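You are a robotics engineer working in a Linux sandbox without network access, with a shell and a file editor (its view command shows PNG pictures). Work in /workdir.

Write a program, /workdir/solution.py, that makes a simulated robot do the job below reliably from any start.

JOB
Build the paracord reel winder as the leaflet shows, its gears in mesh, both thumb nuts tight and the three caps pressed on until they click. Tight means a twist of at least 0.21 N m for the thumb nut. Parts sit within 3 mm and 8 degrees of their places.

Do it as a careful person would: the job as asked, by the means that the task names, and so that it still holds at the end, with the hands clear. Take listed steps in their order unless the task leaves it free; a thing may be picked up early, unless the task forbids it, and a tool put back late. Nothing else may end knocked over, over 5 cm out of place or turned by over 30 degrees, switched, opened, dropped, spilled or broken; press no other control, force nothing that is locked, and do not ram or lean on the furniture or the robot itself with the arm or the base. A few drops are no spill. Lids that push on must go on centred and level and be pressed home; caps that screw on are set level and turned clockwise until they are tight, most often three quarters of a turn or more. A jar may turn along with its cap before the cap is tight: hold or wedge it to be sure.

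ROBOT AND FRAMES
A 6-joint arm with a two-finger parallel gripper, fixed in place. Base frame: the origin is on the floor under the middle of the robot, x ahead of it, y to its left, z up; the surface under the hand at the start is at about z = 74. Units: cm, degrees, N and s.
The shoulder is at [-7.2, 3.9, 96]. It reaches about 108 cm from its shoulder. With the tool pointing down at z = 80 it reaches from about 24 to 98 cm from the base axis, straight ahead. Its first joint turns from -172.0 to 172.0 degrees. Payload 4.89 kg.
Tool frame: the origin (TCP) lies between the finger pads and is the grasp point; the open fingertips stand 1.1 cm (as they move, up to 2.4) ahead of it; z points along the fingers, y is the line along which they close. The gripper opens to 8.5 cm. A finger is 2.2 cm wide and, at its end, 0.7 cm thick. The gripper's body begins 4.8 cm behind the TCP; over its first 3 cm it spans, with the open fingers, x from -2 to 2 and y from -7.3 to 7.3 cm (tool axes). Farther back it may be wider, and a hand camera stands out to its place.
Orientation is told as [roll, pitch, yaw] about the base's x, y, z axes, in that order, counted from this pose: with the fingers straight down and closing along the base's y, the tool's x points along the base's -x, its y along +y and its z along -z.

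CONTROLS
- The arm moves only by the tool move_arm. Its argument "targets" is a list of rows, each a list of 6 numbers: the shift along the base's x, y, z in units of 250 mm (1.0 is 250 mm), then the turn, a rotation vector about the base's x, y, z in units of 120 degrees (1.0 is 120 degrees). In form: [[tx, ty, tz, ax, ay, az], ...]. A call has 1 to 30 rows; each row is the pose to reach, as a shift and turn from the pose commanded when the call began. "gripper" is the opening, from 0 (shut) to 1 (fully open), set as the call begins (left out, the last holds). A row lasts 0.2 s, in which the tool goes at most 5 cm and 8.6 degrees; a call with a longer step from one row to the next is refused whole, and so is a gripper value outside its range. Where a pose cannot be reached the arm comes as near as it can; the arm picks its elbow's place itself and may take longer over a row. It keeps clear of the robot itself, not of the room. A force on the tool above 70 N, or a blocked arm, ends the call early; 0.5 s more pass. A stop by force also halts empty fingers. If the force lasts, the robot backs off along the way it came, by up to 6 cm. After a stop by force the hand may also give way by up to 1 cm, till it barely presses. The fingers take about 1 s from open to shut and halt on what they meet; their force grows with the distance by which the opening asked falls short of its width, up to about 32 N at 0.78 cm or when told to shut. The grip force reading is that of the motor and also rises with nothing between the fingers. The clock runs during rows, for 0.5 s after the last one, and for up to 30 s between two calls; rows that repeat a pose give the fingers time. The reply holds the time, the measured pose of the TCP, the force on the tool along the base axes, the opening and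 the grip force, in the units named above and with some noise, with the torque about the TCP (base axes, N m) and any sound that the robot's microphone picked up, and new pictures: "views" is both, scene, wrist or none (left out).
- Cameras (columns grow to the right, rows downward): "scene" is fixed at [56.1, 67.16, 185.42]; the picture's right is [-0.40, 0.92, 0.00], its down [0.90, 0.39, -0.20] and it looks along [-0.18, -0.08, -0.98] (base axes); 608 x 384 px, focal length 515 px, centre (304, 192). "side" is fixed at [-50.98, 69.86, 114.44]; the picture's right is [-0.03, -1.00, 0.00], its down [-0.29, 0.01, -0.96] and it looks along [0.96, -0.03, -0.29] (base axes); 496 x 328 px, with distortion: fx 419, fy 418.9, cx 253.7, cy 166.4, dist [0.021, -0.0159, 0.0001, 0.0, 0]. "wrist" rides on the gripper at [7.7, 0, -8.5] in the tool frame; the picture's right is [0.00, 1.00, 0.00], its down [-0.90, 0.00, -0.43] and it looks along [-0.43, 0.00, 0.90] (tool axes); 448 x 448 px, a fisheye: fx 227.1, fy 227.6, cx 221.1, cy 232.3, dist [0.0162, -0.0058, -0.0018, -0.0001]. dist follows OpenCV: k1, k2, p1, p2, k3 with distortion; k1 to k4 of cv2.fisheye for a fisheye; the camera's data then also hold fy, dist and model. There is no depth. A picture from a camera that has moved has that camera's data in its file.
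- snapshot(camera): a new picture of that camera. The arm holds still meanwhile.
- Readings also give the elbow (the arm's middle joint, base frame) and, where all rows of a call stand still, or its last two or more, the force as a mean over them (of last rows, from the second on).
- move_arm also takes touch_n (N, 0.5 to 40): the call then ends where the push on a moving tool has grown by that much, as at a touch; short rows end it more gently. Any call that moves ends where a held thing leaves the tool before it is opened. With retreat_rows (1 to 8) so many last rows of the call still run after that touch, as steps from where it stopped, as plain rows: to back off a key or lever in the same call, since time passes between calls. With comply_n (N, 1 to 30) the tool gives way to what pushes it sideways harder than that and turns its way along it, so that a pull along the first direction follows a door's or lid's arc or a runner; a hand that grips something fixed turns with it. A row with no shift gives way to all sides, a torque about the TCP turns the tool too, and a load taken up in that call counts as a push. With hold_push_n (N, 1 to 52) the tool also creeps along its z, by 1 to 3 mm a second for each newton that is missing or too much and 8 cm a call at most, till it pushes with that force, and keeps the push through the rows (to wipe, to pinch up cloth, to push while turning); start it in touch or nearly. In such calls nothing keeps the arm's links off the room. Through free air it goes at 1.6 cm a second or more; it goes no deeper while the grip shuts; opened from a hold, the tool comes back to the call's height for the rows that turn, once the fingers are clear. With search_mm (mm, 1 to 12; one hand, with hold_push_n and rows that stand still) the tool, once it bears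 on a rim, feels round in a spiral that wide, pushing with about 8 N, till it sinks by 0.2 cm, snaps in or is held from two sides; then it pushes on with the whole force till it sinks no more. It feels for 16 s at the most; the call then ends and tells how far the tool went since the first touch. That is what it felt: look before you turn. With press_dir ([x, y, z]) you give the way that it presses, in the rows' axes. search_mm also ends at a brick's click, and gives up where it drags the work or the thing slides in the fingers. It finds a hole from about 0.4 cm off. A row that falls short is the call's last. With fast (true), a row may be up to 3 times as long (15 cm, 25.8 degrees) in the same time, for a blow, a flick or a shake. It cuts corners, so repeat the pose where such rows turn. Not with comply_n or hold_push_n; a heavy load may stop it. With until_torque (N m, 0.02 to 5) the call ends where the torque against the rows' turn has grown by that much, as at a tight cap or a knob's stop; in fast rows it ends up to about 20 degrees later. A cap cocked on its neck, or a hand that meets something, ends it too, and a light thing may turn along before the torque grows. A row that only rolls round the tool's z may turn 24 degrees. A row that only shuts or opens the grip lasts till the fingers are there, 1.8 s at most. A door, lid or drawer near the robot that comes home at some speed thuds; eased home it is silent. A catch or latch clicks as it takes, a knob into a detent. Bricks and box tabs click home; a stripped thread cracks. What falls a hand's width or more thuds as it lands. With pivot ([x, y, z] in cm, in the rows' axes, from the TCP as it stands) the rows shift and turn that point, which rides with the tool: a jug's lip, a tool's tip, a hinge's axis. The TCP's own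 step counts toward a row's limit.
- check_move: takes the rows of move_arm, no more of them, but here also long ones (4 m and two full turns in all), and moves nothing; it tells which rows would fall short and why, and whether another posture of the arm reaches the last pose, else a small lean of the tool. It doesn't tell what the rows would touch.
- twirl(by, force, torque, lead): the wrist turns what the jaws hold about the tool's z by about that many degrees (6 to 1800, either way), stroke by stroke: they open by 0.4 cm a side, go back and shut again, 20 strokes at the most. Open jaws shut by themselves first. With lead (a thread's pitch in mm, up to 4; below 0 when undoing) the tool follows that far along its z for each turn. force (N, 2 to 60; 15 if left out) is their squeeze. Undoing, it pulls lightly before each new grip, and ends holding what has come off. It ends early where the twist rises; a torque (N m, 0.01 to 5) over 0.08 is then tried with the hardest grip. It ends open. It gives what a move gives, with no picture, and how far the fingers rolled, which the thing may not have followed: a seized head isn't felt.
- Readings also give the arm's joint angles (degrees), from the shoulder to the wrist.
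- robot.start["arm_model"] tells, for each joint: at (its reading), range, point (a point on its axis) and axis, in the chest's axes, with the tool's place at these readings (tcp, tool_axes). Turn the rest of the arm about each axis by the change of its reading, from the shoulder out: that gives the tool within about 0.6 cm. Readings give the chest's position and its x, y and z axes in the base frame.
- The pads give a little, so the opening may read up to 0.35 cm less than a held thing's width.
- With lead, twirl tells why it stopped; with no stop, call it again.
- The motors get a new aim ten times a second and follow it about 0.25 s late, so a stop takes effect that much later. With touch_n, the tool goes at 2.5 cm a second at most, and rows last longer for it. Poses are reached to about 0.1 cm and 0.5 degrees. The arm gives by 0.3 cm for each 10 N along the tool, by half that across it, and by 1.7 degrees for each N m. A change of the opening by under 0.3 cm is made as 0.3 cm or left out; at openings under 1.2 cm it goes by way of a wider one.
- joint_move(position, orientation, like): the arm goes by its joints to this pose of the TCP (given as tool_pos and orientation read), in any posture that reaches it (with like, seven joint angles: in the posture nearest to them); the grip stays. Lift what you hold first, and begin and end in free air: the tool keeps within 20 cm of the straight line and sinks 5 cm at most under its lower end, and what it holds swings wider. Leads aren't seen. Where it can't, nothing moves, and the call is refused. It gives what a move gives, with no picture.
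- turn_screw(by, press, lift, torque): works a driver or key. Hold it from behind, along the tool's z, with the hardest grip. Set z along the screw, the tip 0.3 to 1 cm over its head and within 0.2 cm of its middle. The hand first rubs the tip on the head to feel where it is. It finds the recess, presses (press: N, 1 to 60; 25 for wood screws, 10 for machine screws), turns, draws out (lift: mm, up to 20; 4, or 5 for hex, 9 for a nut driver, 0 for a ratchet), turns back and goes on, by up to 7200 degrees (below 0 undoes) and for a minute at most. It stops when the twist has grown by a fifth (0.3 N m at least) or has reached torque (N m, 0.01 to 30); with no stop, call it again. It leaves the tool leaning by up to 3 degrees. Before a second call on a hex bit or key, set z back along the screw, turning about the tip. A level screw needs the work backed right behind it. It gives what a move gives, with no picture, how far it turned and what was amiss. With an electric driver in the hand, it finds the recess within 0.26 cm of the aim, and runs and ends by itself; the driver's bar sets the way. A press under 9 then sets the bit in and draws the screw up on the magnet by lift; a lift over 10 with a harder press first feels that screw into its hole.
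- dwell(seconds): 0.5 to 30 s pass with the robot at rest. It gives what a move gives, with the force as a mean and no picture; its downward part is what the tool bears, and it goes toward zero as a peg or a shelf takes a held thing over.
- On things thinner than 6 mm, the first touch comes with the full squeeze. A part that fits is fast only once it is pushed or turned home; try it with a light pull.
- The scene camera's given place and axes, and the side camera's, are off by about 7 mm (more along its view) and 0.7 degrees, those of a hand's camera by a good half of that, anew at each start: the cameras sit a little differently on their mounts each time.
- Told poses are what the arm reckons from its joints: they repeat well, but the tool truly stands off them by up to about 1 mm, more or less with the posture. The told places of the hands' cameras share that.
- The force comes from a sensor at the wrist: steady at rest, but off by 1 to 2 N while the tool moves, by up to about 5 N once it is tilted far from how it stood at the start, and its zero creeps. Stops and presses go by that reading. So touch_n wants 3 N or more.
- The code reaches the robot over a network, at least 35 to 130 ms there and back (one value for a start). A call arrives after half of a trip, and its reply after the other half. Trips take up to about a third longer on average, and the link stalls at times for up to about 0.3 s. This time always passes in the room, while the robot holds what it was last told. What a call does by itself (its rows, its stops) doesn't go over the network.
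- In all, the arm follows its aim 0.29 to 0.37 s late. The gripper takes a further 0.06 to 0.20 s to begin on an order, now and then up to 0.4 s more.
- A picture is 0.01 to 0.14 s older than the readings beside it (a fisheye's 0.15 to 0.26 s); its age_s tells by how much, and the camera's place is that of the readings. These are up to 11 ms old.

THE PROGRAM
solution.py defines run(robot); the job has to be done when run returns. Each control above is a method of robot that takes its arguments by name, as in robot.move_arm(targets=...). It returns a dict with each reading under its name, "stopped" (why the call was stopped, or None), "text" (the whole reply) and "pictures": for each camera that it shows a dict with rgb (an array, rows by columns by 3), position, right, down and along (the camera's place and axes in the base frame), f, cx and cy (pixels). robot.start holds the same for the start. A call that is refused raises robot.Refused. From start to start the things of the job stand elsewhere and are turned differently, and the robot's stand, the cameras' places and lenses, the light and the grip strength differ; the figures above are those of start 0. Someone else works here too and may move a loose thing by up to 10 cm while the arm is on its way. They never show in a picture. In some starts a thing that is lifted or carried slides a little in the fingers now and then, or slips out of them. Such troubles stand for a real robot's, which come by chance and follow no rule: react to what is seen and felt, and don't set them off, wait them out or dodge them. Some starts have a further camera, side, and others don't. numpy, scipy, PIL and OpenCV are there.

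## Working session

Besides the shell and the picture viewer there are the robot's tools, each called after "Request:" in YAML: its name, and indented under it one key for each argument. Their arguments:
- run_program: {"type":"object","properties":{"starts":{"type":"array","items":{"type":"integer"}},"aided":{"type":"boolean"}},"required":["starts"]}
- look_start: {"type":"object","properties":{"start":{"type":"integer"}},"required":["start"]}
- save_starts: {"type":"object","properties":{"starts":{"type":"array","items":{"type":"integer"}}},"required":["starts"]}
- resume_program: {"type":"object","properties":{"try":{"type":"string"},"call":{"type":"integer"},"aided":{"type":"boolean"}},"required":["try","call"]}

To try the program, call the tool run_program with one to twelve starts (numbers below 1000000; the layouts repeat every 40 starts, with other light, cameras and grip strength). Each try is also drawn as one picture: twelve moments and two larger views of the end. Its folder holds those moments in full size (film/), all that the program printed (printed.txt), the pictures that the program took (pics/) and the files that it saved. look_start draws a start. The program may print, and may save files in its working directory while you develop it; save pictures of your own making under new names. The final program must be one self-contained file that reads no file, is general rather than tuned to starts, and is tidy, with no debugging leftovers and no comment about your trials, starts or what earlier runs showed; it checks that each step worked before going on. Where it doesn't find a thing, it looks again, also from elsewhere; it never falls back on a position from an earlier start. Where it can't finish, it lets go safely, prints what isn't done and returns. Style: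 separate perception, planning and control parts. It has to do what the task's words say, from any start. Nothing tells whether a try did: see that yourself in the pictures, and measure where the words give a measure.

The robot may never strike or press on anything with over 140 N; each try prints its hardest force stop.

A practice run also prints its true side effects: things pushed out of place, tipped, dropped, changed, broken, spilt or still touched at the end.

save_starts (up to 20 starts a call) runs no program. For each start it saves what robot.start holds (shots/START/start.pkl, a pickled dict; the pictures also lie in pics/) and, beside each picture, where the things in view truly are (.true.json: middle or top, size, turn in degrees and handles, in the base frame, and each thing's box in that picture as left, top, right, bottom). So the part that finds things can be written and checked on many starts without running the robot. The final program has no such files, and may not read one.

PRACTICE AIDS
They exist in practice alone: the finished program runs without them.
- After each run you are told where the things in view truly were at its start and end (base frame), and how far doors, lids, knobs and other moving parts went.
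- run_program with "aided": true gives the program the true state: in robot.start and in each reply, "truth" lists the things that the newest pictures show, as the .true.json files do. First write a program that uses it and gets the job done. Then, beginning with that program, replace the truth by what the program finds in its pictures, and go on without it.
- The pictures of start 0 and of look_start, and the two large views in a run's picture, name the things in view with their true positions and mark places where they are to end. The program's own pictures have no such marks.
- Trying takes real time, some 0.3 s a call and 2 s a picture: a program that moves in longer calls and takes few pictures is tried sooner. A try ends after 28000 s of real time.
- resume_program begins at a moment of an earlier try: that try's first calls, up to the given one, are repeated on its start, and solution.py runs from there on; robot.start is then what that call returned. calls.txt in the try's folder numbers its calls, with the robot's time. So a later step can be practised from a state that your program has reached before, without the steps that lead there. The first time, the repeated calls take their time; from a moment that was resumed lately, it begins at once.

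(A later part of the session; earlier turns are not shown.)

```bash
cd /workdir && cat src/60_control.py src/65_handling.py
```

```text
# ----------------------------------------------------------------------------------------------
# Control: moving the arm
# ----------------------------------------------------------------------------------------------

STROKE = 90.0        # the turn of one stroke on a nut
ARM_GIVE = 0.03      # how far the arm gives along the tool for each newton


class Trouble(Exception):
    """Something did not go as planned."""


def steps_between(start, goal, stride, swing=8.0):
    """Poses from start (left out) to goal, at most `stride` cm and `swing` degrees apart."""
    shift, turn = goal[:3, 3] - start[:3, 3], rotation_vector(goal[:3, :3] @ start[:3, :3].T)
    count = max(1, math.ceil(np.linalg.norm(shift) / stride), math.ceil(np.linalg.norm(turn) / swing))
    return [turned(shifted(start, shift * share), turn * share) for share in np.arange(1, count + 1) / count]


def rolls(tool, angle, swing):
    """Poses that roll the tool about its own axis, clockwise as seen from behind, at most `swing` degrees apart."""
    count = max(1, math.ceil(abs(angle) / swing))
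    return [turned(tool, angle * share * tool[:3, 2]) for share in np.arange(1, count + 1) / count]


class Arm:
    """The robot's arm, moved by poses of the tool, with its latest readings."""

    def __init__(self, robot):
        self.robot = robot
        self.mount = np.zeros(6)
        self.heard = ""
        self.free_push = 0.0
        self.load_width = 0.0    # the opening round what the fingers are meant to hold
        self._read(robot.start)
        self.aim = self.tool

    def _read(self, reply):
        self.reply = reply
        self.tool = pose(reply["tool_pos"], Rotation.from_euler("xyz", reply["orientation"], degrees=True).as_matrix() @ TOOL_DOWN)
        self.opening = min(max(reply["grip_width"], 0.0), FULL_OPENING)
        self.push = reply.get("mean force", reply["force"])[2] - self.free_push
        self.stopped = reply["stopped"] or ""
        self.heard += f" {reply.get('heard', '')}"

    def _call(self, poses, views="none", **options):
        """One call through these poses.  Rows count from the aim, which the readings keep in check."""
        rows = [np.r_[(tool[:3, 3] - self.aim[:3, 3]) / 25.0, rotation_vector(tool[:3, :3] @ self.aim[:3, :3].T) / 120.0].tolist()
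                for tool in poses]
        try:
            self._read(self.robot.move_arm(targets=rows, views=views, **options))
        except self.robot.Refused as refusal:
            raise Trouble(f"a move was refused: {refusal}") from refusal
        shift = self.tool[:3, 3] - poses[-1][:3, 3]
        turn = rotation_vector(self.tool[:3, :3] @ poses[-1][:3, :3].T)
        yielded = self.stopped or "hold_push_n" in options
        if yielded or np.linalg.norm(shift[:2]) > 0.3 or np.linalg.norm(turn) > 1.5:
            self.aim = shifted(self.tool, -ARM_GIVE * max(0.0, self.push - 2.0) * UP)
        elif abs(self.push) < 2.5:
            self.aim = turned(shifted(poses[-1], 0.3 * shift), 0.3 * turn)
        else:
            self.aim = poses[-1]
        if not yielded and np.linalg.norm(shift) > 2.0:
            self.stopped = "it fell short"
        if self.load_width and (self.opening < self.load_width - 0.6 or "left the tool" in self.stopped):
            raise Trouble("the part has slipped")

    def follow(self, route, stride=4.5, settle=1, views="none", **options):
        """Goes through these poses; tells whether it got to the end without a stop."""
        poses = [self.aim]
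        for tool in route:
            if not np.allclose(tool, poses[-1], atol=0.01):
                poses += steps_between(poses[-1], tool, stride)
        poses = poses[1:] + poses[-1:] * max(settle, len(poses) == 1)
        while poses:
            poses, count = steps_between(self.aim, poses[0], 4.8, 8.3) + poses[1:], 1
            while count < min(len(poses), 30) and np.trace(poses[count][:3, :3] @ self.aim[:3, :3].T) > -0.9:
                count += 1
            batch, poses = poses[:count], poses[count:]
            self._call(batch, "none" if poses else views, **options)
            if self.stopped:
                return False
        return True

    def tare(self):
        """Takes the present force reading as that of a hand in free air."""
        self.free_push += self.push
        self.push = 0.0

    def rise(self, height, stride=1.0, **options):
        return self.follow([shifted(self.aim, height * UP)], stride, **options)

    def sink(self, depth, force, stride=0.2):
        """Goes slowly down; tells whether it got there without a push of this force."""
        return self.follow([shifted(self.aim, -depth * UP)], stride, 2, touch_n=force)

    def ease_off(self):
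        """Takes away the push on what is under the hand."""
        if self.push > 3.0:
            self.rise(ARM_GIVE * self.push)

    def bear_down(self, force, poses, **options):
        """Pushes straight down with this force through these poses."""
        self._call(poses, hold_push_n=float(np.clip(force + self.free_push, 1.0, 52.0)), press_dir=[0, 0, -1], **options)

    def give_way(self):
        """Pushes down and lets a chamfer lead the held part in."""
        self.bear_down(8.0, [self.aim] * 8, comply_n=1.5)

    def feel_round(self):
        """Feels in a spiral for the hole."""
        self.bear_down(8.0, [self.aim] * 10, search_mm=3.0)

    def wiggle(self, about, angle):
        """Turns to and fro about the upright through a point, with a light push."""
        shares = np.sin(np.linspace(0.0, 2 * math.pi, 29))
        self.bear_down(5.0, [turned(self.aim, (0, 0, angle * share), about) for share in shares])

    def stroke(self, end, opening, torque, swing):
        """Turns back open, then clockwise to the end pose with the fingers shut; tells whether the twist rose to `torque`."""
        ahead = wrap(yaw_of(self.aim) - yaw_of(end))
        centring = steps_between(self.aim, turned(end, ahead * UP), 1.0)
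        back = rolls(centring[-1], ahead - STROKE, 23.0)
        self._call([self.aim, *centring, *back, back[-1]], gripper=opening / FULL_OPENING)
        self._call([self.aim, *rolls(self.aim, STROKE, swing)], gripper=0.0, until_torque=torque)
        return "torque" in self.stopped

    def rub_round(self, force, angle, torque):
        """Turns clockwise while pushing down; tells whether the twist rose to `torque`."""
        self.bear_down(force, [self.aim] * 10)
        self.bear_down(force, rolls(self.aim, angle, 3.0), until_torque=torque)
        return "torque" in self.stopped

    def grip(self, opening, views="none"):
        self.load_width = 0.0
        self._call([self.aim] * 2, views, gripper=min(1.0, opening / FULL_OPENING))

    def view(self):
        """The hand camera's picture from the latest call, or a new one."""
        if "wrist" not in self.reply["pictures"]:
            self._call([self.aim], "wrist")
        return View(self.reply["pictures"]["wrist"], self.tool, self.opening, self.mount)

    def scene_view(self):
        return View(self.robot.snapshot(camera="scene")["pictures"]["scene"])
# ----------------------------------------------------------------------------------------------
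# Control: looking about
# ----------------------------------------------------------------------------------------------

CARRY_HEIGHT, SEARCH_HEIGHT = 5.5, 10.5
SURVEY_SPOTS = ((33, -16), (33, 10), (11, -3), (11, -18), (-11, -18), (-11, -3), (-33, 10), (-33, -16))
BASE_LOOKS = ((-7, 0, 20), (0, 45, 0), (7, 90, 25), (7, 180, 20), (0, 135, 0), (-7, 90, -5))    # x, yaw, lean
CLOSE_LOOKS = ((0, 0), (0, 30), (120, 25), (-120, 25))                                          # yaw, lean


class Impasse(Exception):
    """The job cannot go on."""


def travel(arm, scene, goal, opening=None, load=(), views="none", lowest=CARRY_HEIGHT):
    """Moves the hand over everything to this pose, and to this opening on the way."""
    openings = arm.opening, arm.opening if opening is None else opening
    route, options = plan_route(Relief(scene), arm.aim, goal, openings, load, lowest), {}
    if route is None:
        raise Trouble("there is no way for the arm")
    if opening is not None:
        arm.follow(route[:2])
        route, options = route[2:], {"gripper": min(1.0, opening / FULL_OPENING)}
    if not arm.follow(route, settle=2, views=views, **options):
        scene.blocked.append(goal)
        raise Trouble(f"the arm was stopped: {arm.stopped}")
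    arm.tare()


def insist(name, find, *looks):
    """Takes one look after another until `find` makes something of the views; returns that with them."""
    views = []
    for look in looks:
        views += look()
        found = find(views) if views else None
        if found is not None:
            return found, views
    raise Impasse(f"the {name} is not to be found")


class Lookout:
    """Takes the empty hand's camera about and keeps the scene up to date."""

    def __init__(self, arm):
        self.arm = arm
        table, _ = insist("table", lambda views: find_table(views, views[0].on_level(views[0].centre, TABLE_HEIGHT)),
                          lambda: [View(arm.reply["pictures"]["scene"])], lambda: [arm.scene_view(), arm.view()])
        self.scene = Scene(table)

    def look_at(self, target, distance, lowest=14.0, **wishes):
        """A view of this point from above, or none if the arm cannot get there."""
        arm, scene = self.arm, self.scene
        screens = scene.screens()[:1] if scene.leaflet is not None else ()
        look = plan_look(Relief(scene), arm.aim, target, distance, lowest, screens, **wishes)
        if look is None:
            return []
        travel(arm, scene, look, FULL_OPENING, views="wrist", lowest=SEARCH_HEIGHT)
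        return [arm.view()]

    def look_over(self, spots=SURVEY_SPOTS, distance=27.0, **wishes):
        return [view for x, y in spots for view in self.look_at(carry(self.scene.table.frame, (x, y, 0)), distance, **wishes)]

    def look_round(self, target):
        """Close views of a point from above and from three sides."""
        yaw = yaw_of(self.arm.aim)
        return [view for turn, lean in CLOSE_LOOKS for view in self.look_at(target, 22.0, yaw=yaw + turn, lean=lean)]

    def look_along_base(self):
        scene = self.scene
        along = yaw_of(scene.table.frame) + wrap(yaw_of(scene.base) - yaw_of(scene.table.frame), 180)
        return [view for x, yaw, lean in BASE_LOOKS
                for view in self.look_at(carry(scene.base, (x, 0, BASE_TOP)), 22.0, 15.0, yaw=along + yaw, lean=lean)]

    def survey(self):
        """Finds the leaflet, the base and the parts; returns the close views of the base."""
        scene, high = self.scene, functools.partial(self.look_over, distance=48.0, lowest=35.0)
        leaflet, far = insist("leaflet", lambda views: find_leaflet(views, scene.table),
                              lambda: high(((-12, 0), (12, 0)), lean=20), lambda: high(((25, 5), (0, 5), (-25, 5)), lean=10))
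        scene.leaflet = refine_leaflet(leaflet, far)
        scene.base, views = insist("base", lambda views: find_base(far + views, scene), self.look_over, lambda: self.look_over(lean=20))
        close = self.look_along_base()
        views += close
        self.calibrate(close, far + views)
        scene.table = refine_table(scene.table, far + views)
        scene.leaflet = refine_leaflet(scene.leaflet, far + views)
        scene.loose = find_parts([step.kind for step in STEPS], views, scene, scene.table.frame[:3, 3], scene.table.radius)
        for kind in SEARCH_ORDER:
            missing = sum(step.kind is kind for step in STEPS) - sum(part.kind is kind for part in scene.loose)
            scene.lost += [Part(kind, scene.table.frame, True) for _ in range(missing)]
        return close

    def calibrate(self, close, others=()):
        """Learns the hand camera's mount and the base's pose from close views of the base."""
        mount, base, support = fit_mount(close, self.scene.base)
        if support < LEAST_SUPPORT:
            raise Trouble("the base is not seen clearly")
        self.arm.mount, self.scene.base = mount, base
        for view in others:
            view.remount(mount)

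    def relocate_base(self):
        """Finds the base again after it has been moved."""
        scene, before = self.scene, self.scene.base
        base, _ = insist("base", lambda views: find_base(views, scene),
                         lambda: [view for x in (-8, 8) for view in self.look_at(carry(before, (x, 0, 0)), 36.0, 22.0)], self.look_over)
        scene.base = upright(*base[:3, 3], yaw_of(before) + wrap(yaw_of(base) - yaw_of(before), 180))
        scene.base, support = fit_base(self.look_along_base(), scene)
        if support < LEAST_SUPPORT:
            raise Trouble("the base is not seen clearly")

    def review(self, view):
        """Notes as lost what this view shows to have been moved; tells whether all was in its place."""
        moved = [part for part in self.scene.loose if has_moved(part, view, self.scene)]
        self.scene.lose(moved)
        return not moved

    def search(self, lost, step):
        """Finds a part again: round where it last was, on the pin of this step, or else anywhere on the table; or None."""
        scene, views, tried = self.scene, [], []
        near = scene.table.nearest(lost.middle)
        pin = carry(scene.base, (step.x, 0, step.z))
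        on_pin = find_on_pin(step, self.look_round(pin), scene) if lost.kind is step.kind and gap(near, pin) < 3.0 else (0.0, None)
        for aside in ((0, 0, 0), (9, -4, 0), (-9, -4, 0)):
            views += self.look_at(scene.table.nearest(near + scene.table.frame[:3, :3] @ aside), 26.0)
            score, part = max(self.recognise(lost, views, near, 15.0, tried), on_pin, key=lambda find: find[0])
            if score > SURE_EVIDENCE:
                return part
        for lean in (0, 20):
            views = self.look_over(lean=lean)
            for _ in range(2):
                score, part = self.recognise(lost, views, scene.table.frame[:3, 3], scene.table.radius, tried)
                if score > SURE_EVIDENCE:
                    return part
        return None

    def recognise(self, lost, views, centre, reach, tried):
        """The evidence for the likeliest sighting of a lost part, away from the places tried, and the part as seen."""
        scene, kind = self.scene, lost.kind
        for part in find_parts([kind], views, scene, centre, reach + kind.radius) if lost.stocked and views else ():
            return math.inf, part
        places = landing_places(scene, centre, reach)
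        for place in tried:
            places = places[np.linalg.norm((places - place)[:, :2], axis=1) > 1.5]
        _, guess = find_fallen(kind, places, views, scene)
        if guess is None:
            return 0.0, None
        tried.append(guess.middle)
        close = self.look_round(guess.middle)
        score, part = find_fallen(kind, landing_places(scene, guess.middle, 2.0), close, scene)
        return max((score, part), find_propped(part, close, scene), key=lambda find: find[0]) if part else (0.0, None)


# ----------------------------------------------------------------------------------------------
# Control: handling the parts
# ----------------------------------------------------------------------------------------------

SEATED_TWIST, FIRM_TWIST = 0.15, 0.3     # N m; a nut counts as tight from 0.21 on
MOST_STROKES = 36
PECKS = [(along, across) for across in (0.0, 0.15, -0.15) for along in (0.0, 0.14, -0.14, 0.28, -0.28)] + [(0.45, 0), (-0.45, 0), (0, 0)]


class Hand:
    """Takes parts, sets them in their places, and presses or screws them home."""

    def __init__(self, arm, scene):
        self.arm, self.scene = arm, scene
        self.part = None     # the part in the fingers
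        self.grasp = None    # how it was taken
        self.held = None     # its pose in the tool frame

    @property
    def frame(self):
        """The held part's pose."""
        return self.arm.tool @ self.held

    def go(self, goal, opening=None, views="none"):
        shape = self.part and self.part.kind.shape
        load = [carry(self.held, points) for points in (shape.edges[::3, :3], *shape.solids())] if self.part else ()
        travel(self.arm, self.scene, goal, opening, load, views)

    def bring(self, frame, views="none"):
        """Carries the held part to this pose."""
        self.go(frame @ inverse(self.held), views=views)

    def take(self, part, grasp):
        """Comes down round a part, closes on it and lifts it a little."""
        arm, kind = self.arm, part.kind
        arm.follow([shifted(grasp.tool, (HEADROOM - 1.0) * UP)])
        arm.follow([grasp.tool], 0.5, 2, touch_n=10.0)
        if arm.tool[2, 3] - grasp.tool[2, 3] > 0.25:
            self.give_up(part, grasp, f"the fingers did not get down round the {kind.name}")
        arm.ease_off()
        arm.grip(0.0, "wrist")
        if not -0.45 < arm.opening - grasp.width < 0.3:
            arm.grip(grasp.opening)
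            self.give_up(part, grasp, f"the fingers did not close on the {kind.name}")
        self.scene.take_up(part)
        self.part, self.grasp, self.held = Part(kind, part.frame), grasp, inverse(arm.tool) @ part.frame
        arm.load_width = arm.opening
        self.check_hold(arm.view())
        arm.rise(2.0, 0.7)

    def give_up(self, part, grasp, reason):
        """Backs off from a grasp that has failed; the part has to be looked at anew."""
        self.scene.blocked.append(grasp.tool)
        self.scene.lose([part])
        self.arm.rise(HEADROOM)
        raise Trouble(reason)

    def push(self, push):
        """Comes down behind a part with the shut fingertips and pushes it along; it then has to be looked at anew."""
        arm, part = self.arm, push.part
        self.go(shifted(push.tool, HEADROOM * UP), 0.0)
        self.scene.blocked.append(push.tool)
        self.scene.lose([part])
        if arm.sink(HEADROOM, 6.0, 0.5):
            arm.follow([shifted(push.tool, push.way)], 0.3, touch_n=6.0)
            covered = arm.aim[:3, 3] - push.tool[:3, 3]
            part.frame = shifted(part.frame, covered)
            arm.follow([shifted(arm.aim, -0.08 * covered)])
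        arm.rise(HEADROOM)

    def check_hold(self, view):
        """Learns from a view how the part sits in the fingers; tells whether it is still about as it was taken."""
        held = fit_held(self.part.kind, self.held, view)
        if held is not None:
            self.held = held
        return held is not None

    def let_go(self, opening, views="none"):
        """Opens and rises; the part counts as lost until it has been seen again."""
        self.arm.ease_off()
        self.scene.lost.append(self.part.at(self.frame))
        self.part = None
        self.arm.grip(opening)
        self.arm.rise(HEADROOM, 1.5, settle=2, views=views)

    def set_down(self, release):
        """Sets the held part on the table."""
        self.bring(shifted(release.frame, 3.0 * UP))
        self.arm.sink(3.05, 5.0, 0.3)
        self.let_go(release.opening)

    def get_free(self):
        """Empties the hand after a mishap: what is still in it is set down on the table."""
        arm, width = self.arm, self.grasp.width
        arm.grip(0.0)
        arm.ease_off()
        holding = arm.opening > min(1.0, width - 0.3)
        if not holding or not arm.rise(HEADROOM, 0.5, touch_n=8.0):
            self.let_go(width + 1.0)
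            return
        arm.load_width = arm.opening
        release = plan_setting_down(self.scene, self.part.kind, self.grasp, self.held)
        if release is None:
            raise Impasse(f"there is no room to set the {self.part.kind.name} down")
        self.set_down(release)

    def hover(self, step, goal):
        """Brings the part over its seat; returns its goal there as the hand camera sees it, or None if the base has moved."""
        scene, kind, on_base = self.scene, step.kind, inverse(self.scene.base) @ goal
        over = shifted(on_base, (step.entry + 1.5 - on_base[2, 3]) * UP)
        for tool in plan_sightings(scene, scene.base @ over @ inverse(self.held), self.arm.opening, kind is PLATE):
            self.go(tool, views="wrist")
            view = self.arm.view()
            if not self.check_hold(view):
                raise Trouble(f"the {kind.name} has slid in the fingers")
            base = refit_base(view, scene, [(kind.shape, view.tool @ self.held)])
            if base is not None:
                scene.base = base
                self.bring(base @ over)
                return base @ on_base
        return None

    def lower(self, step, goal):
        """Lowers the part from over its seat and works it in where it is held up; the smooth cord guide bears only a light push."""
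        arm, kind = self.arm, step.kind
        entry, home = shifted(goal, (self.scene.base[2, 3] + step.entry - goal[2, 3]) * UP), goal[2, 3] + step.leeway
        arm.follow([shifted(entry, 0.3 * UP) @ inverse(self.held)], 0.6, 2)
        wiggles = [lambda angle=angle: arm.wiggle(self.frame[:3, 3], angle) for angle in kind.wiggles]
        push, searches = (10.0, 0.2), [arm.give_way, arm.feel_round] * 2
        if kind is GUIDE:
            push, searches = (5.0, 0.08), [functools.partial(self.peck, entry, *offset) for offset in PECKS]
        while True:
            arm.sink(self.frame[2, 3] - home + 0.45, *push)
            if self.frame[2, 3] < home:
                return
            entered = self.frame[2, 3] < entry[2, 3] - (0.25 if kind is GUIDE else 0.6)
            remedies = wiggles if wiggles and (entered or not searches) else searches
            if not remedies:
                self.scene.blocked.append(arm.aim)
                raise Trouble(f"the {kind.name} does not go into its place")
            remedies.pop(0)()

    def peck(self, entry, along, across):
        """Lifts the part off the flat rim that holds it up, and brings it over another point near its entry.

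        The height of the rim tells where along the camera's line of sight the part really is.
        """
        arm, frame = self.arm, self.frame
        sight, miss = frame[:3, 3] - carry(arm.tool, CAMERA_IN_TOOL), entry[2, 3] - frame[2, 3]
        if 0.08 < abs(miss) < 0.4:
            self.held = inverse(arm.tool) @ shifted(frame, sight * miss / sight[2])
        arm.rise(0.5)
        arm.follow([shifted(entry, rotation((0, 0, yaw_of(arm.aim))) @ (along, across, 0.3)) @ inverse(self.held)], 0.6, 2)

    def touch(self, point, force, swing=0):
        """Comes down on a point with the shut fingertips; returns how far above it they stopped."""
        tool = plan_press(self.scene, point, swing)
        if tool is None:
            raise Trouble("there is no room to press")
        self.go(shifted(tool, 1.6 * UP), 0.0)
        self.arm.sink(2.3 + ARM_GIVE * force, force, 0.15)
        return self.arm.tool[2, 3] - tool[2, 3]

    def press(self, point, force):
        """Presses on a point and rises again; returns how far above it the fingertips stopped."""
        proud = self.touch(point, force)
        self.arm.rise(2.5)
        return proud

    def seat_plate(self, step):
        top = step.z + PLATE.height
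        if max(self.press(carry(self.scene.base, (x, 0, top)), 15.0) for x in PLATE_PRESSES) > 0.2:
            raise Trouble("the bridge plate does not lie flat")

    def seat_guide(self, step):
        if abs(self.press(carry(self.scene.base @ step.seat, GUIDE.height * UP), 8.0)) > 0.25:
            raise Trouble("the cord guide does not stand in its slot")

    def screw_down(self, step):
        """Turns a nut down its stud and tightens it; where the fingers slip, the fingertips press and turn it."""
        arm, grip = self.arm, plan_twirl(self.scene, step)
        if grip is None:
            raise Trouble("there is no room to turn the thumb nut")
        seat, opening = self.scene.base @ step.seat, NUT.width + 0.9
        self.go(shifted(seat @ grip, 2.5 * UP), opening)
        if not arm.sink(2.5, 10.0, 0.4):
            raise Trouble("the fingers met something beside the thumb nut")
        for _ in range(MOST_STROKES):
            if arm.stroke(seat @ grip, opening, SEATED_TWIST, 23.0) or arm.opening < NUT.width - 0.5:
                break
        tight = arm.opening > NUT.width - 0.5 and arm.stroke(seat @ grip, opening, FIRM_TWIST, 4.0)
        arm.grip(opening)
        arm.rise(3.0)
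        proud = self.touch(carry(seat, NUT.height * UP), 8.0, 0 if tight else 60)
        tight = abs(proud) < 0.13 and (tight or arm.rub_round(47.0, 60.0, FIRM_TWIST))
        arm.rise(3.5)
        if not tight:
            raise Trouble("the thumb nut is not down and tight")

    def press_cap(self, step):
        """Presses a cap that has not yet clicked."""
        top = carry(self.scene.base @ step.seat, CAP.height * UP)
        for force in (32.0, 45.0):
            proud = self.press(top, force)
            if "snap" in self.arm.heard or abs(proud) < 0.1:
                return
            if proud < 0:
                break
        raise Trouble("the cap does not click on")
```

```bash
cd /workdir && cat src/50_planning.py src/55_grasps.py
```

```text
# ----------------------------------------------------------------------------------------------
# Planning: what the arm reaches, and what is in its way
# ----------------------------------------------------------------------------------------------

WALL_GAPS = (2.2, 0.0, 15.0)     # room beside the table: right, behind, left
ROLL_LIMIT = 168.0
LOWER_HALF = np.array([(0, 0, -1)] + [heading(yaw) * c - UP * s for yaw in range(0, 360, 45)
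                                      for c, s in ((1, 0), (0.71, 0.71))])


def posture(tool):
    """The last joint's angle and balls (centre, radius) round the arm; None if out of reach."""
    axis = tool[:3, 2]
    wrist = tool[:3, 3] - TOOL_LENGTH * axis
    swing = bearing(wrist - SHOULDER) - math.degrees(math.asin(WRIST_ASIDE / max(gap(wrist, SHOULDER), 14.0)))
    ahead, left = heading(swing), heading(swing + 90)
    back = np.cross(left, axis)
    back /= np.linalg.norm(back)
    knuckle = wrist + WRIST_LINK * back
    forearm_end = knuckle - WRIST_ASIDE * left
    span = np.linalg.norm(forearm_end - SHOULDER)
    if not 22.0 < span < UPPER_ARM + FOREARM - 0.9:
        return None
    rise = math.asin((forearm_end - SHOULDER)[2] / span)
    rise += math.acos((UPPER_ARM ** 2 + span ** 2 - FOREARM ** 2) / (2 * UPPER_ARM * span))
    elbow = SHOULDER + UPPER_ARM * (ahead * math.cos(rise) + UP * math.sin(rise))
    links = ((elbow, elbow + 15 * left, 6.5), (elbow, forearm_end, 4.5), (forearm_end - 1.8 * left, knuckle, 4.5),
             (knuckle + 2 * back, wrist, 4.5), (wrist - 2 * axis, wrist + 10 * axis, 4.5))
    balls = np.array([(*centre, radius) for start, end, radius in links for centre in np.linspace(start, end, 5)])
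    if (np.linalg.norm(balls[:, :2] - MAST, axis=1) - balls[:, 3]).min() < MAST_RADIUS:
        return None
    roll = math.degrees(math.atan2(np.cross(back, tool[:3, 0]) @ axis, back @ tool[:3, 0]))
    return roll, balls


class Relief:
    """A height map of the table with all that is on it, if wished without one part or step.

    It is kept in copies that are widened by growing margins.
    """

    CELL, MARGINS, RIM = 0.2, (0.25, 0.6, 1.3), 4.0

    def __init__(self, scene, without=None):
        table, leaflet = scene.table, scene.leaflet
        self.table, self.to_table, self.blocked, self.costs = table, inverse(table.frame), scene.blocked, {}
        size = np.ceil(2 * (table.half + self.RIM) / self.CELL).astype(int)
        heights = np.full(size[::-1], table.z, np.float32)
        if leaflet is None:
            heights += LEAFLET_LENGTH
        else:
            cells = grid(*(np.arange(count) * self.CELL - half - self.RIM for count, half in zip(size, table.half)))
            x, y, _ = np.moveaxis(carry(inverse(leaflet) @ table.frame, cells), -1, 0)
            lean = math.radians(LEAFLET_LEAN)
            rise = np.clip((y + 0.25) / math.tan(lean), 0.0, LEAFLET_LENGTH * math.cos(lean))
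            heights += rise * (np.abs(x) < LEAFLET_WIDTH / 2 + 0.4)
        for corners in (carry(frame, solid) for shape, frame in scene.things(without) for solid in shape.solids()):
            outline = cv2.convexHull(np.round(self._cells(corners)).astype(np.int32))
            mask = cv2.fillConvexPoly(np.zeros(heights.shape, np.uint8), outline, 1) > 0
            heights[mask] = np.maximum(heights[mask], corners[:, 2].max())
        self.maps = [cv2.dilate(heights, cv2.getStructuringElement(cv2.MORPH_ELLIPSE, (2 * round(margin / self.CELL) + 1,) * 2))
                     for margin in self.MARGINS]

    def _cells(self, points):
        return (carry(self.to_table, points)[..., :2] + self.table.half + self.RIM) / self.CELL

    def heights(self, points, level):
        columns, rows = np.round(self._cells(points)).astype(int).T
        inside = (columns >= 0) & (rows >= 0) & (columns < self.maps[0].shape[1]) & (rows < self.maps[0].shape[0])
        heights = np.full(len(points), self.table.z)
        heights[inside] = self.maps[level][rows[inside], columns[inside]]
        return heights

    def wall_room(self, points):
        x, y, _ = carry(self.to_table, points).T
        (length, depth), (right, behind, left) = self.table.half, WALL_GAPS
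        return np.minimum(np.minimum(length + right - x, depth + behind - y), length + left + x)

    def arm_room(self, tool, opening):
        """How far arm and hand stay off the walls and the arm off things; negative where it cannot take this pose."""
        arm = posture(tool)
        if arm is None or abs(arm[0]) > ROLL_LIMIT:
            return -100.0
        centres, radii = arm[1][:, :3], arm[1][:, 3]
        hand = carry(tool, gripper_points(round(opening, 1))[::7])
        room = min((self.wall_room(centres) - radii).min(), self.wall_room(hand).min())
        for level, margin, left in ((2, 1.5, 1.5), (1, 0.6, 0.5), (0, 0.2, -100.0)):
            if self.lift_needed((centres[:, None] + (radii[:, None, None] + margin) * LOWER_HALF).reshape(-1, 3), level) < 0:
                break
            room = min(room, left)
        return room

    def lift_needed(self, points, level):
        """How far these points have to rise to be above everything."""
        return (self.heights(points, level) - points[:, 2]).max()

    def crowding(self, tool, opening):
        """A cost for how close this pose comes to things and walls; infinite where it touches them."""
        points = carry(tool, gripper_points(round(opening, 1)))
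        if self.lift_needed(points, 0) > -0.1:
            return math.inf
        room = self.arm_room(tool, opening)
        if room < 0:
            return math.inf
        close = [cost for level, cost in ((1, 2.0), (2, 0.7)) if self.lift_needed(points, level) > -0.1]
        return sum(close) + 0.8 * max(0.0, 3.5 - room) + 3.0 * max(0.0, 1.0 - room) + max(0.0, abs(posture(tool)[0]) - 140) / 20

    def descent_cost(self, tool, opening, headroom):
        """The cost of coming down to this pose from above; infinite where that cannot be done."""
        key = (tool.round(2) + 0.0).tobytes(), opening, headroom
        if key not in self.costs:
            cost = self.crowding(tool, opening)
            cost += sum(4.0 * (tool[:3, 1] @ other[:3, 1]) ** 6 for other in self.blocked if gap(tool[:3, 3], other[:3, 3]) < 2.0)
            self.costs[key] = cost if cost < math.inf and self.arm_room(shifted(tool, headroom * UP), opening) >= 0 else math.inf
        return self.costs[key]


def blend(start, goal, turn):
    """Poses in small steps from start to goal, with the tool turning by `turn` about the vertical."""
    yaw, lean = yaw_of(start), lean_of(start)
    count = 1 + int(max(gap(start[:3, 3], goal[:3, 3]) / 2.0, abs(turn) / 7.0, abs(lean_of(goal) - lean) / 5.0))
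    between = [pose(start[:3, 3] + share * (goal[:3, 3] - start[:3, 3]),
                    tool_axes(yaw + share * turn, lean + share * (lean_of(goal) - lean)))
               for share in np.arange(1, count) / count]
    return [start, *between, goal]


def arch(relief, poses, points, level, lowest):
    """The same way, rising no earlier and staying up no longer than these points of the hand need."""
    needed = []
    for tool in poses:
        placed = carry(tool, points)
        needed.append(tool[2, 3] + max(relief.lift_needed(placed, level) + 1.0 + 0.5 * level, lowest - placed[:, 2].min()))
    needed = np.pad(needed, 1, "edge")
    needed = np.r_[poses[0][2, 3], np.maximum(np.maximum(needed[:-2], needed[2:]), needed[1:-1]), poses[-1][2, 3]]
    heights = np.minimum(np.maximum.accumulate(needed), np.maximum.accumulate(needed[::-1])[::-1])
    return [shifted(tool, (z - tool[2, 3]) * UP) for tool, z in zip([poses[0], *poses, poses[-1]], heights)]


def courses(start, goal, hub):
    """Level ways from start to goal, the plainest first: straight, or by a place where the tool turns."""
    middle = (start[:3, 3] + goal[:3, 3]) / 2
    short = wrap(yaw_of(goal) - yaw_of(start))
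    for via, turn in itertools.product((None, middle, (middle + hub) / 2, hub), (short, short - math.copysign(360, short))):
        if via is None:
            yield blend(start, goal, turn)
            continue
        for before, after in ((0.0, 1.0), (0.5, 0.5), (0.0, 0.0), (1.0, 1.0)):
            first, second = (pose(via, tool_axes(yaw_of(start) + share * turn, lean_of(end) * (before != after)))
                             for share, end in ((before, start), (after, goal)))
            yield (blend(start, first, before * turn) + blend(first, second, (after - before) * turn)
                   + blend(second, goal, (1 - after) * turn))


def plan_route(relief, start, goal, openings, load=(), lowest=0.0):
    """A way for the tool over everything, while its opening goes from one value to another.

    load: points of a held part in the tool frame.  lowest: the least height over the table on the way.
    """
    points = np.vstack([gripper_points(opening) for opening in np.unique(np.linspace(*openings, 3).round(1))] + [*load])
    hub = carry(relief.table.frame, (0, 6 - relief.table.half[1], 0))
    hub[2] = min(start[2, 3], goal[2, 3])
    at_start, at_goal = (relief.arm_room(tool, max(openings)) for tool in (start, goal))
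    least_room = min(2.0, at_goal, at_start if at_start > -10.0 else 0.0) - 0.3
    for level, floor in ((2, lowest), (1, lowest), (0, lowest), (0, 0.0)):
        for poses in courses(start, goal, hub):
            route = arch(relief, poses, points, level, relief.table.z + floor)
            checked = route[1:] if at_start > -10.0 else [tool for tool in route if gap(tool[:3, 3], start[:3, 3]) > 8.0]
            if all(relief.arm_room(tool, max(openings)) >= max(least_room, -10.0) for tool in checked):
                return route
    return None


def plan_look(relief, tool, target, distance, lowest, screens=(), yaw=None, lean=0.0):
    """A pose near this one from which the hand camera looks down at the target."""
    options = []
    for trial_yaw, trial_lean, aside in itertools.product(range(0, 360, 15), (-35, -20, -10, 0, 10, 20, 35), (10, -10, 28)):
        axes = tool_axes(trial_yaw, trial_lean)
        eye = target - distance * tool_axes(trial_yaw, trial_lean + aside)[:, 2]
        turn = abs(wrap(trial_yaw - (yaw_of(tool) if yaw is None else yaw)))
        cost = abs(trial_lean + aside - lean) / 10 + abs(aside - 10) / 15 + abs(trial_lean) / 40 + turn / (90 if yaw is None else 15)
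        options.append((cost, pose(eye - axes @ CAMERA_IN_TOOL, axes), eye))
    for _, look, eye in sorted(options, key=lambda option: option[0]):
        look = shifted(look, max(0.0, relief.table.z + lowest - look[2, 3]) * UP)
        hidden = any(shape.hides(carry(inverse(frame), eye), carry(inverse(frame), target), 0.0) for shape, frame in screens)
        if not hidden and relief.crowding(shifted(look, -2.0 * UP), FULL_OPENING) < math.inf \
                and relief.arm_room(look, FULL_OPENING) > 3.0:
            return look
    return None
# ----------------------------------------------------------------------------------------------
# Planning: how to take a part and where to set it
# ----------------------------------------------------------------------------------------------

MOST_LEAN = 65
HEADROOM = 7.0       # free height that a grasp needs above it, for looking and lifting


@dataclass
class Grasp:
    """The tool's pose round a part, the part's width there, and the opening with which the hand comes down."""
    cost: float
    tool: np.ndarray
    width: float
    opening: float = 0.0


@dataclass
class Release:
    """A part's pose where it is let go, and the opening with which the hand goes up."""
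    cost: float
    frame: np.ndarray
    opening: float


@dataclass
class Move:
    """A loose part's way to its seat, or to another place on the table."""
    part: Part
    grasp: Grasp
    release: Release
    to_seat: bool


@dataclass
class Push:
    """Where the shut fingertips come down behind a loose part, and their way from there."""
    part: Part
    tool: np.ndarray
    way: np.ndarray


@functools.cache
def grip_on(width, tips, yaw, lean):
    """The tool's pose round the z axis at this opening, with the lowest corner of the fingertips at this height."""
    axes, angle = tool_axes(yaw, lean), math.radians(lean)
    aside = float(np.clip(1.5 * math.tan(angle), -0.7, 0.7))
    height = tips + (FINGER_HALF_WIDTH - abs(aside)) * abs(math.sin(angle))
    return pose(height * UP - axes @ (aside, 0.0, finger_reach(width)), axes)


def upright_grasps(part, fineness):
    """The ways to take a part that stands on its foot, with angles in steps of `fineness`."""
    kind = part.kind
    leans = range(-MOST_LEAN + MOST_LEAN % fineness, MOST_LEAN + 1, fineness)
    for lean, (rank, tips), yaw in itertools.product(leans, enumerate(kind.tips), range(0, 360, 180 if kind is PLATE else fineness)):
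        tool = part.frame @ grip_on(kind.width, tips, yaw, lean)
        yield Grasp(abs(lean) / 8 + 0.4 * rank + round(10 * abs(tool[2, 1]), 1), tool, kind.width)


def waist_grasps(part):
    """The ways to take a fallen part with the fingers closing level: across its axis, or from end to end."""
    kind, tilt = part.kind, tilt_of(part.frame)
    along, leans = bearing(part.frame[:3, 2]), range(-MOST_LEAN, MOST_LEAN + 1, 5)
    holds = list(itertools.product(range(0, 360, 20 if tilt > 170 else 180), kind.waists))
    if abs(tilt - 90) < 5 and not kind.period:
        holds += [(turn, (0, kind.height / 2, kind.height)) for turn in (90, 270)]
    for (turn, (x, z, width)), lean, depth in itertools.product(holds, leans, (1.0, 0.7, 0.55, 0.4, 0.3)):
        tool = upright(*carry(part.frame, (x, 0, z)), along) @ grip_on(width, -depth, turn, lean)
        yield Grasp((lean / 25) ** 2 + 3 * (1.0 - depth), tool, width)


def all_grasps(part):
    return waist_grasps(part) if part.fallen else upright_grasps(part, 5)


def misses(shape, frame, tool, opening):
    """Whether the hand, at this opening, can go straight up and down round a thing."""
    return not shape.lies_over(frame, carry(tool, gripper_points(round(opening, 1))), 0.15).any()


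def closes_freely(part, grasp):
    """Whether the fingers, closing on a part, touch it only where they are meant to."""
    points = carry(inverse(part.frame) @ grasp.tool, gripper_points(round(grasp.width + 0.3, 1)))
    return not part.kind.shape.contains(points, 0.1).any()


def plan_release(relief, kind, grasp, held, goals, rise, budget=math.inf):
    """The cheapest of these goals, (cost, pose) pairs, to which the hand can come down by `rise` with a part."""
    best, grip = None, inverse(held)
    for cost, frame in goals:
        if cost >= budget:
            continue
        tool = frame @ grip
        cost += abs(wrap(yaw_of(tool) - yaw_of(grasp.tool))) / 600
        if cost >= budget or abs(lean_of(tool)) > MOST_LEAN + 1:
            continue
        for opening in (grasp.width + 1.0, grasp.width + 2.0)[:1 + (kind is GUIDE)]:
            total = cost + relief.descent_cost(tool, opening, rise)
            if total < budget and misses(kind.shape, frame, tool, opening):
                best, budget = Release(total, frame, opening), total
    return best


def plan_transfer(scene, part, grasps, goals_for, rise):
    """The best grasp and release for a loose part, or None; goals_for(held) lists the goals for a grasp."""
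    relief, best, budget = Relief(scene, part), None, math.inf
    for grasp, (play, tightness) in itertools.product(sorted(grasps, key=lambda grasp: grasp.cost), ((2.0, 0.0), (1.0, 1.0))):
        cost, opening = grasp.cost + tightness, grasp.width + play
        if cost < budget:
            cost += relief.descent_cost(grasp.tool, opening, HEADROOM)
        if cost < budget and misses(part.shape, part.frame, grasp.tool, opening) and closes_freely(part, grasp):
            held = inverse(grasp.tool) @ part.frame
            release = plan_release(relief, part.kind, grasp, held, goals_for(held, grasp.width), rise, budget - cost)
            if release:
                best, budget = (Grasp(cost, grasp.tool, grasp.width, opening), release), cost + release.cost
    return best


def plan_fitting(scene, part, step):
    """The best way to bring a part to its seat; a bush may be let slide down the end of its shaft.

    Of the parts that do not stand level only the cord guide goes there at once: it cannot be stood on the table first.
    """
    kind, seat, rise = part.kind, scene.base @ step.seat, step.entry + 2.0 - step.z

    def goals(fineness, tidy_cost=0.0):
        drops = (0.0, 1.0, 2.7) if kind is BUSH else (0.0,)
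        listed = [(0.5 * drop, seat @ upright(0, 0, drop, turn)) for drop in drops for turn in range(0, 360, kind.period or fineness)]
        return lambda held, width: [(cost + tidy_cost * tilt_of(TOOL_DOWN @ held[:3, :3]), frame) for cost, frame in listed]

    if part.fallen and kind is GUIDE:
        return plan_transfer(scene, part, waist_grasps(part), goals(5, 0.1), rise)
    if tilt_of(part.frame) > 1.0:
        return None
    return (plan_transfer(scene, part, upright_grasps(part, 10), goals(10), rise)
            or plan_transfer(scene, part, upright_grasps(part, 5), goals(5), rise))


def free_spots(scene, relief, kind):
    """The places on the table with the most room round them."""
    cells = scene.table.cells(2.0, 8.0).reshape(-1, 3)
    taken = scene.table.cells(1.0).reshape(-1, 3)
    taken = taken[relief.heights(taken, 1) > scene.table.z + 0.1]
    room = np.array([np.linalg.norm(taken - cell, axis=1).min() for cell in cells])
    merit, spots = np.minimum(room, 11.0) - 0.05 * np.linalg.norm(cells - scene.base[:3, 3], axis=1), []
    for cell, around in zip(cells[np.argsort(-merit)], room[np.argsort(-merit)]):
        if len(spots) < 4 and around > min(kind.radius + 1.5, 6.0) and all(gap(cell, spot) > 8 for spot in spots) \
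                and relief.arm_room(pose(cell + 4.0 * UP, tool_axes(bearing(cell))), 5.0) > 3.0:
            spots.append(cell)
    return spots


def resting_cost(kind, tilt):
    """A cost for letting a part go in this tilt: it should come to rest on its foot, or else nearer to that."""
    tilt = min(tilt, 180 - tilt) if kind.reversible else tilt
    costs = [abs(tilt - rest) / 12 + (rest / 9 if rank else 0.0) for rank, rest in enumerate(kind.tilts)
             if abs(tilt - rest) <= (3.0 if rank else kind.slack)]
    return min(costs, default=math.inf)


def righting_cost(relief, spot, frame):
    """A cost for taking a part up again from this pose: if it lies on its side, the fingers have to lean towards its foot."""
    if not 60 < tilt_of(frame) < 170:
        return 0.0
    along = round(bearing(frame[:3, 2]), -1)
    return min(relief.descent_cost(pose(spot) @ grip_on(2.0, 0.4, along + turn, lean), 4.0, HEADROOM) + extra
               for turn, lean, extra in ((0, -50, 0.0), (180, 40, 2.0)))


def table_goals(relief, kind, spots, held, width):
    """Goals for setting a held part down on one of these spots."""
    corners, goals = np.vstack(kind.shape.solids()), []
    for lean in range(-MOST_LEAN, MOST_LEAN + 1, 5):
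        frame = pose(axes=tool_axes(0, lean)) @ held
        cost = resting_cost(kind, tilt_of(frame))
        if cost == math.inf:
            continue
        lowest = carry(frame, corners)[:, 2].min()
        drop = max(0.0, lowest + 0.2 - (gripper_points(round(width, 1)) @ tool_axes(0, lean)[2]).min())
        frame = shifted(frame, (drop - lowest) * UP - carry(frame, kind.height / 2 * UP) * (1, 1, 0))
        for (rank, spot), yaw in itertools.product(enumerate(spots if drop < 1.0 else ()), range(0, 360, 30)):
            goal = upright(*spot, yaw) @ frame
            if kind is not PLATE or relief.lift_needed(carry(goal, kind.shape.edges[:, :3]), 2) < 0:
                goals.append((cost + (lean / 25) ** 2 + 5 * drop + 0.3 * rank + righting_cost(relief, spot, goal), goal))
    return sorted(goals, key=lambda goal: goal[0])


def plan_staging(scene, part):
    """A way to move a part to a free place, more nearly upright, from where it can be taken in a better way."""
    relief = Relief(scene)
    goals_for = functools.partial(table_goals, relief, part.kind, free_spots(scene, relief, part.kind))
    return plan_transfer(scene, part, all_grasps(part), goals_for, HEADROOM)


def sample_grasps(part, floor, count=30):
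    """A few of the ways in which a part could be taken if it lay in the open at this height."""
    grasps = list(all_grasps(part))
    mixed = (grasps[index] for index in np.random.default_rng(0).permutation(len(grasps)))
    return list(itertools.islice((grasp for grasp in mixed if carry(grasp.tool, gripper_points(round(grasp.width, 1)))[:, 2].min() > floor + 0.1
                                  and closes_freely(part, grasp) and misses(part.shape, part.frame, grasp.tool, grasp.width + 2.0)), count))


def push_ways(relief, part, body):
    """The shifts by which a part can be pushed to where it can be taken, the most promising first."""
    grasps, options = sample_grasps(part, body[:, 2].min()), []
    inset = min(3.0, relief.table.inset(body).min())
    for direction in map(heading, range(0, 360, 10)):
        for length in np.arange(1.0, 13.1, 0.5):
            way = length * direction
            if relief.lift_needed(body + way, 0) > 0.3 or relief.table.inset(body + way).min() < inset:
                break
            if length in (2, 4, 6, 9, 13):
                free = sum(relief.descent_cost(shifted(grasp.tool, way), grasp.width + 2.0, HEADROOM) < math.inf for grasp in grasps)
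                options += [(0.03 * length - math.sqrt(free / len(grasps)), way)] if free else []
    return [way for _, way in sorted(options, key=lambda option: option[0])]


def pushing_poses(relief, part, body, direction):
    """The poses in which the shut fingertips can come down behind a part, the best first."""
    offsets, left, options = body - part.middle, np.cross(UP, direction), []
    behind = -(offsets[np.abs(offsets @ left) < 1.6] @ direction).min()
    heights = [z for z in body[:, 2].min() + (0.2, 0.8, BASE_TOP + 0.2) if z < body[:, 2].max() - 0.4]
    for (rank, z), turn, lean in itertools.product(enumerate(heights), range(0, 360, 15), (0, -15, 15, -30, 30, -45)):
        grip = grip_on(0.0, 0.0, round(bearing(direction)) + turn, lean)
        fingers = carry(grip, gripper_points(0.0))
        ahead = (fingers[fingers[:, 2] < min(body[:, 2].max() - z, 2.5)] @ direction).max()
        for aside in (0.0, -0.6, 0.6) if turn % 90 == 0 else (0.0,):
            tool = shifted(grip, (*part.middle[:2], z) - (behind + ahead + 0.3) * direction + aside * left)
            cost = relief.descent_cost(tool, 0.0, HEADROOM)
            if cost < math.inf and misses(part.shape, part.frame, tool, 0.0):
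                options.append((cost + rank + 3 * abs(aside) + abs(lean) / 15 + abs(wrap(turn, 90)) / 15, tool))
    return [tool for _, tool in sorted(options, key=lambda option: option[0])]


def plan_push(scene, part):
    """A way to push a part that cannot be taken where it lies, or None."""
    relief, body, poses = Relief(scene, part), carry(part.frame, part.shape.skin()), {}
    for way in push_ways(relief, part, body):
        direction, shares = round(bearing(way)), np.linspace(0.0, 1.0, 2 + int(np.linalg.norm(way)))
        if direction not in poses:
            poses[direction] = pushing_poses(relief, part, body, heading(direction))
        for tool in poses[direction]:
            if all(relief.descent_cost(shifted(tool, share * way), 0.0, HEADROOM) < math.inf for share in shares[::-1]):
                return Push(part, tool, way)
    return None


def plan_move(scene, step):
    """The next move for a step: a part to its seat, else that part to a better place, else its neighbour out of the way."""
    parts = [part for part in scene.loose if part.kind is step.kind]
    parts = [part for part in parts if not part.stocked] or parts
    for to_seat in (True, False):
        plans = [(part, plan_fitting(scene, part, step) if to_seat else plan_staging(scene, part)) for part in parts]
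        moves = [Move(part, *plan, to_seat) for part, plan in plans if plan]
        if moves:
            return min(moves, key=lambda move: move.grasp.cost + move.release.cost)
    for part in parts:
        if not part.on_stand and (push := plan_push(scene, part)):
            return push
    for part in parts:
        cleared = copy.copy(scene)
        for other in sorted(scene.loose, key=lambda other: gap(other.middle, part.middle))[1:5]:
            cleared.loose = [kept for kept in cleared.loose if kept is not other]
            if (plan_staging(cleared, part) or not part.on_stand and plan_push(cleared, part)) and (plan := plan_staging(scene, other)):
                return Move(other, *plan, False)
    return None


def plan_setting_down(scene, kind, grasp, held):
    """Where to set the part in the hand down on the table."""
    relief = Relief(scene)
    goals = table_goals(relief, kind, free_spots(scene, relief, kind), held, grasp.width)
    return plan_release(relief, kind, grasp, held, goals, HEADROOM)


def landing_places(scene, centre, reach):
    """The points round this one at which a part can lie: on the table, or on the broad top of something."""
    relief = Relief(scene)
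    places = square_cells(centre, reach, 0.3).reshape(-1, 3)
    places[:, 2] = relief.heights(places, 0)
    around = np.array([relief.heights(places + 1.8 * heading(yaw), 0) for yaw in range(0, 360, 30)])
    return places[((np.abs(around - places[:, 2]) < 0.02).mean(0) > 0.4) & (scene.table.inset(places) > 0)]


def plan_sightings(scene, tool, opening, wide):
    """Poses at and beside this one from which to look at the base, past a held part that may be wide."""
    relief = Relief(scene)
    beside = [shifted(tool, side * scene.base[:3, 1] + UP) for side in (-7.0, 7.0)]
    beside = sorted((look for look in beside if relief.arm_room(look, opening) > 1.0), key=lambda look: gap(look[:3, 3], SHOULDER))
    return beside if wide else [tool] + beside


def plan_twirl(scene, step):
    """The upright grip on a nut from which the hand has the most room for a quarter turn back."""
    seat = scene.base @ step.seat
    relief = Relief(scene, step)
    costs = [relief.descent_cost(seat @ grip_on(NUT.width, NUT.tips[0], yaw, 0), NUT.width + 1.0, 5.0) for yaw in range(0, 360, 5)]
    swept = [np.roll(costs, 1 - index)[:21] for index in range(len(costs))]
    index = int(np.argmin([cost.max() + cost.mean() for cost in swept]))
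    return grip_on(NUT.width, NUT.tips[0], 5 * index, 0) if np.isfinite(swept[index].max()) else None


def plan_press(scene, point, swing=0):
    """The pose in which the shut fingertips, upright, rest on this point and can turn clockwise by `swing`."""
    relief = Relief(scene)
    tools = [pose(point + finger_reach(0.0) * UP, tool_axes(yaw)) for yaw in range(0, 360, 10)]
    costs = np.array([relief.descent_cost(shifted(tool, 0.4 * UP), 0.0, 4.0) for tool in tools])
    costs = np.max([np.roll(costs, turn // 10) for turn in range(0, swing + 1, 10)], 0)
    return tools[int(costs.argmin())] if costs.min() < math.inf else None
```

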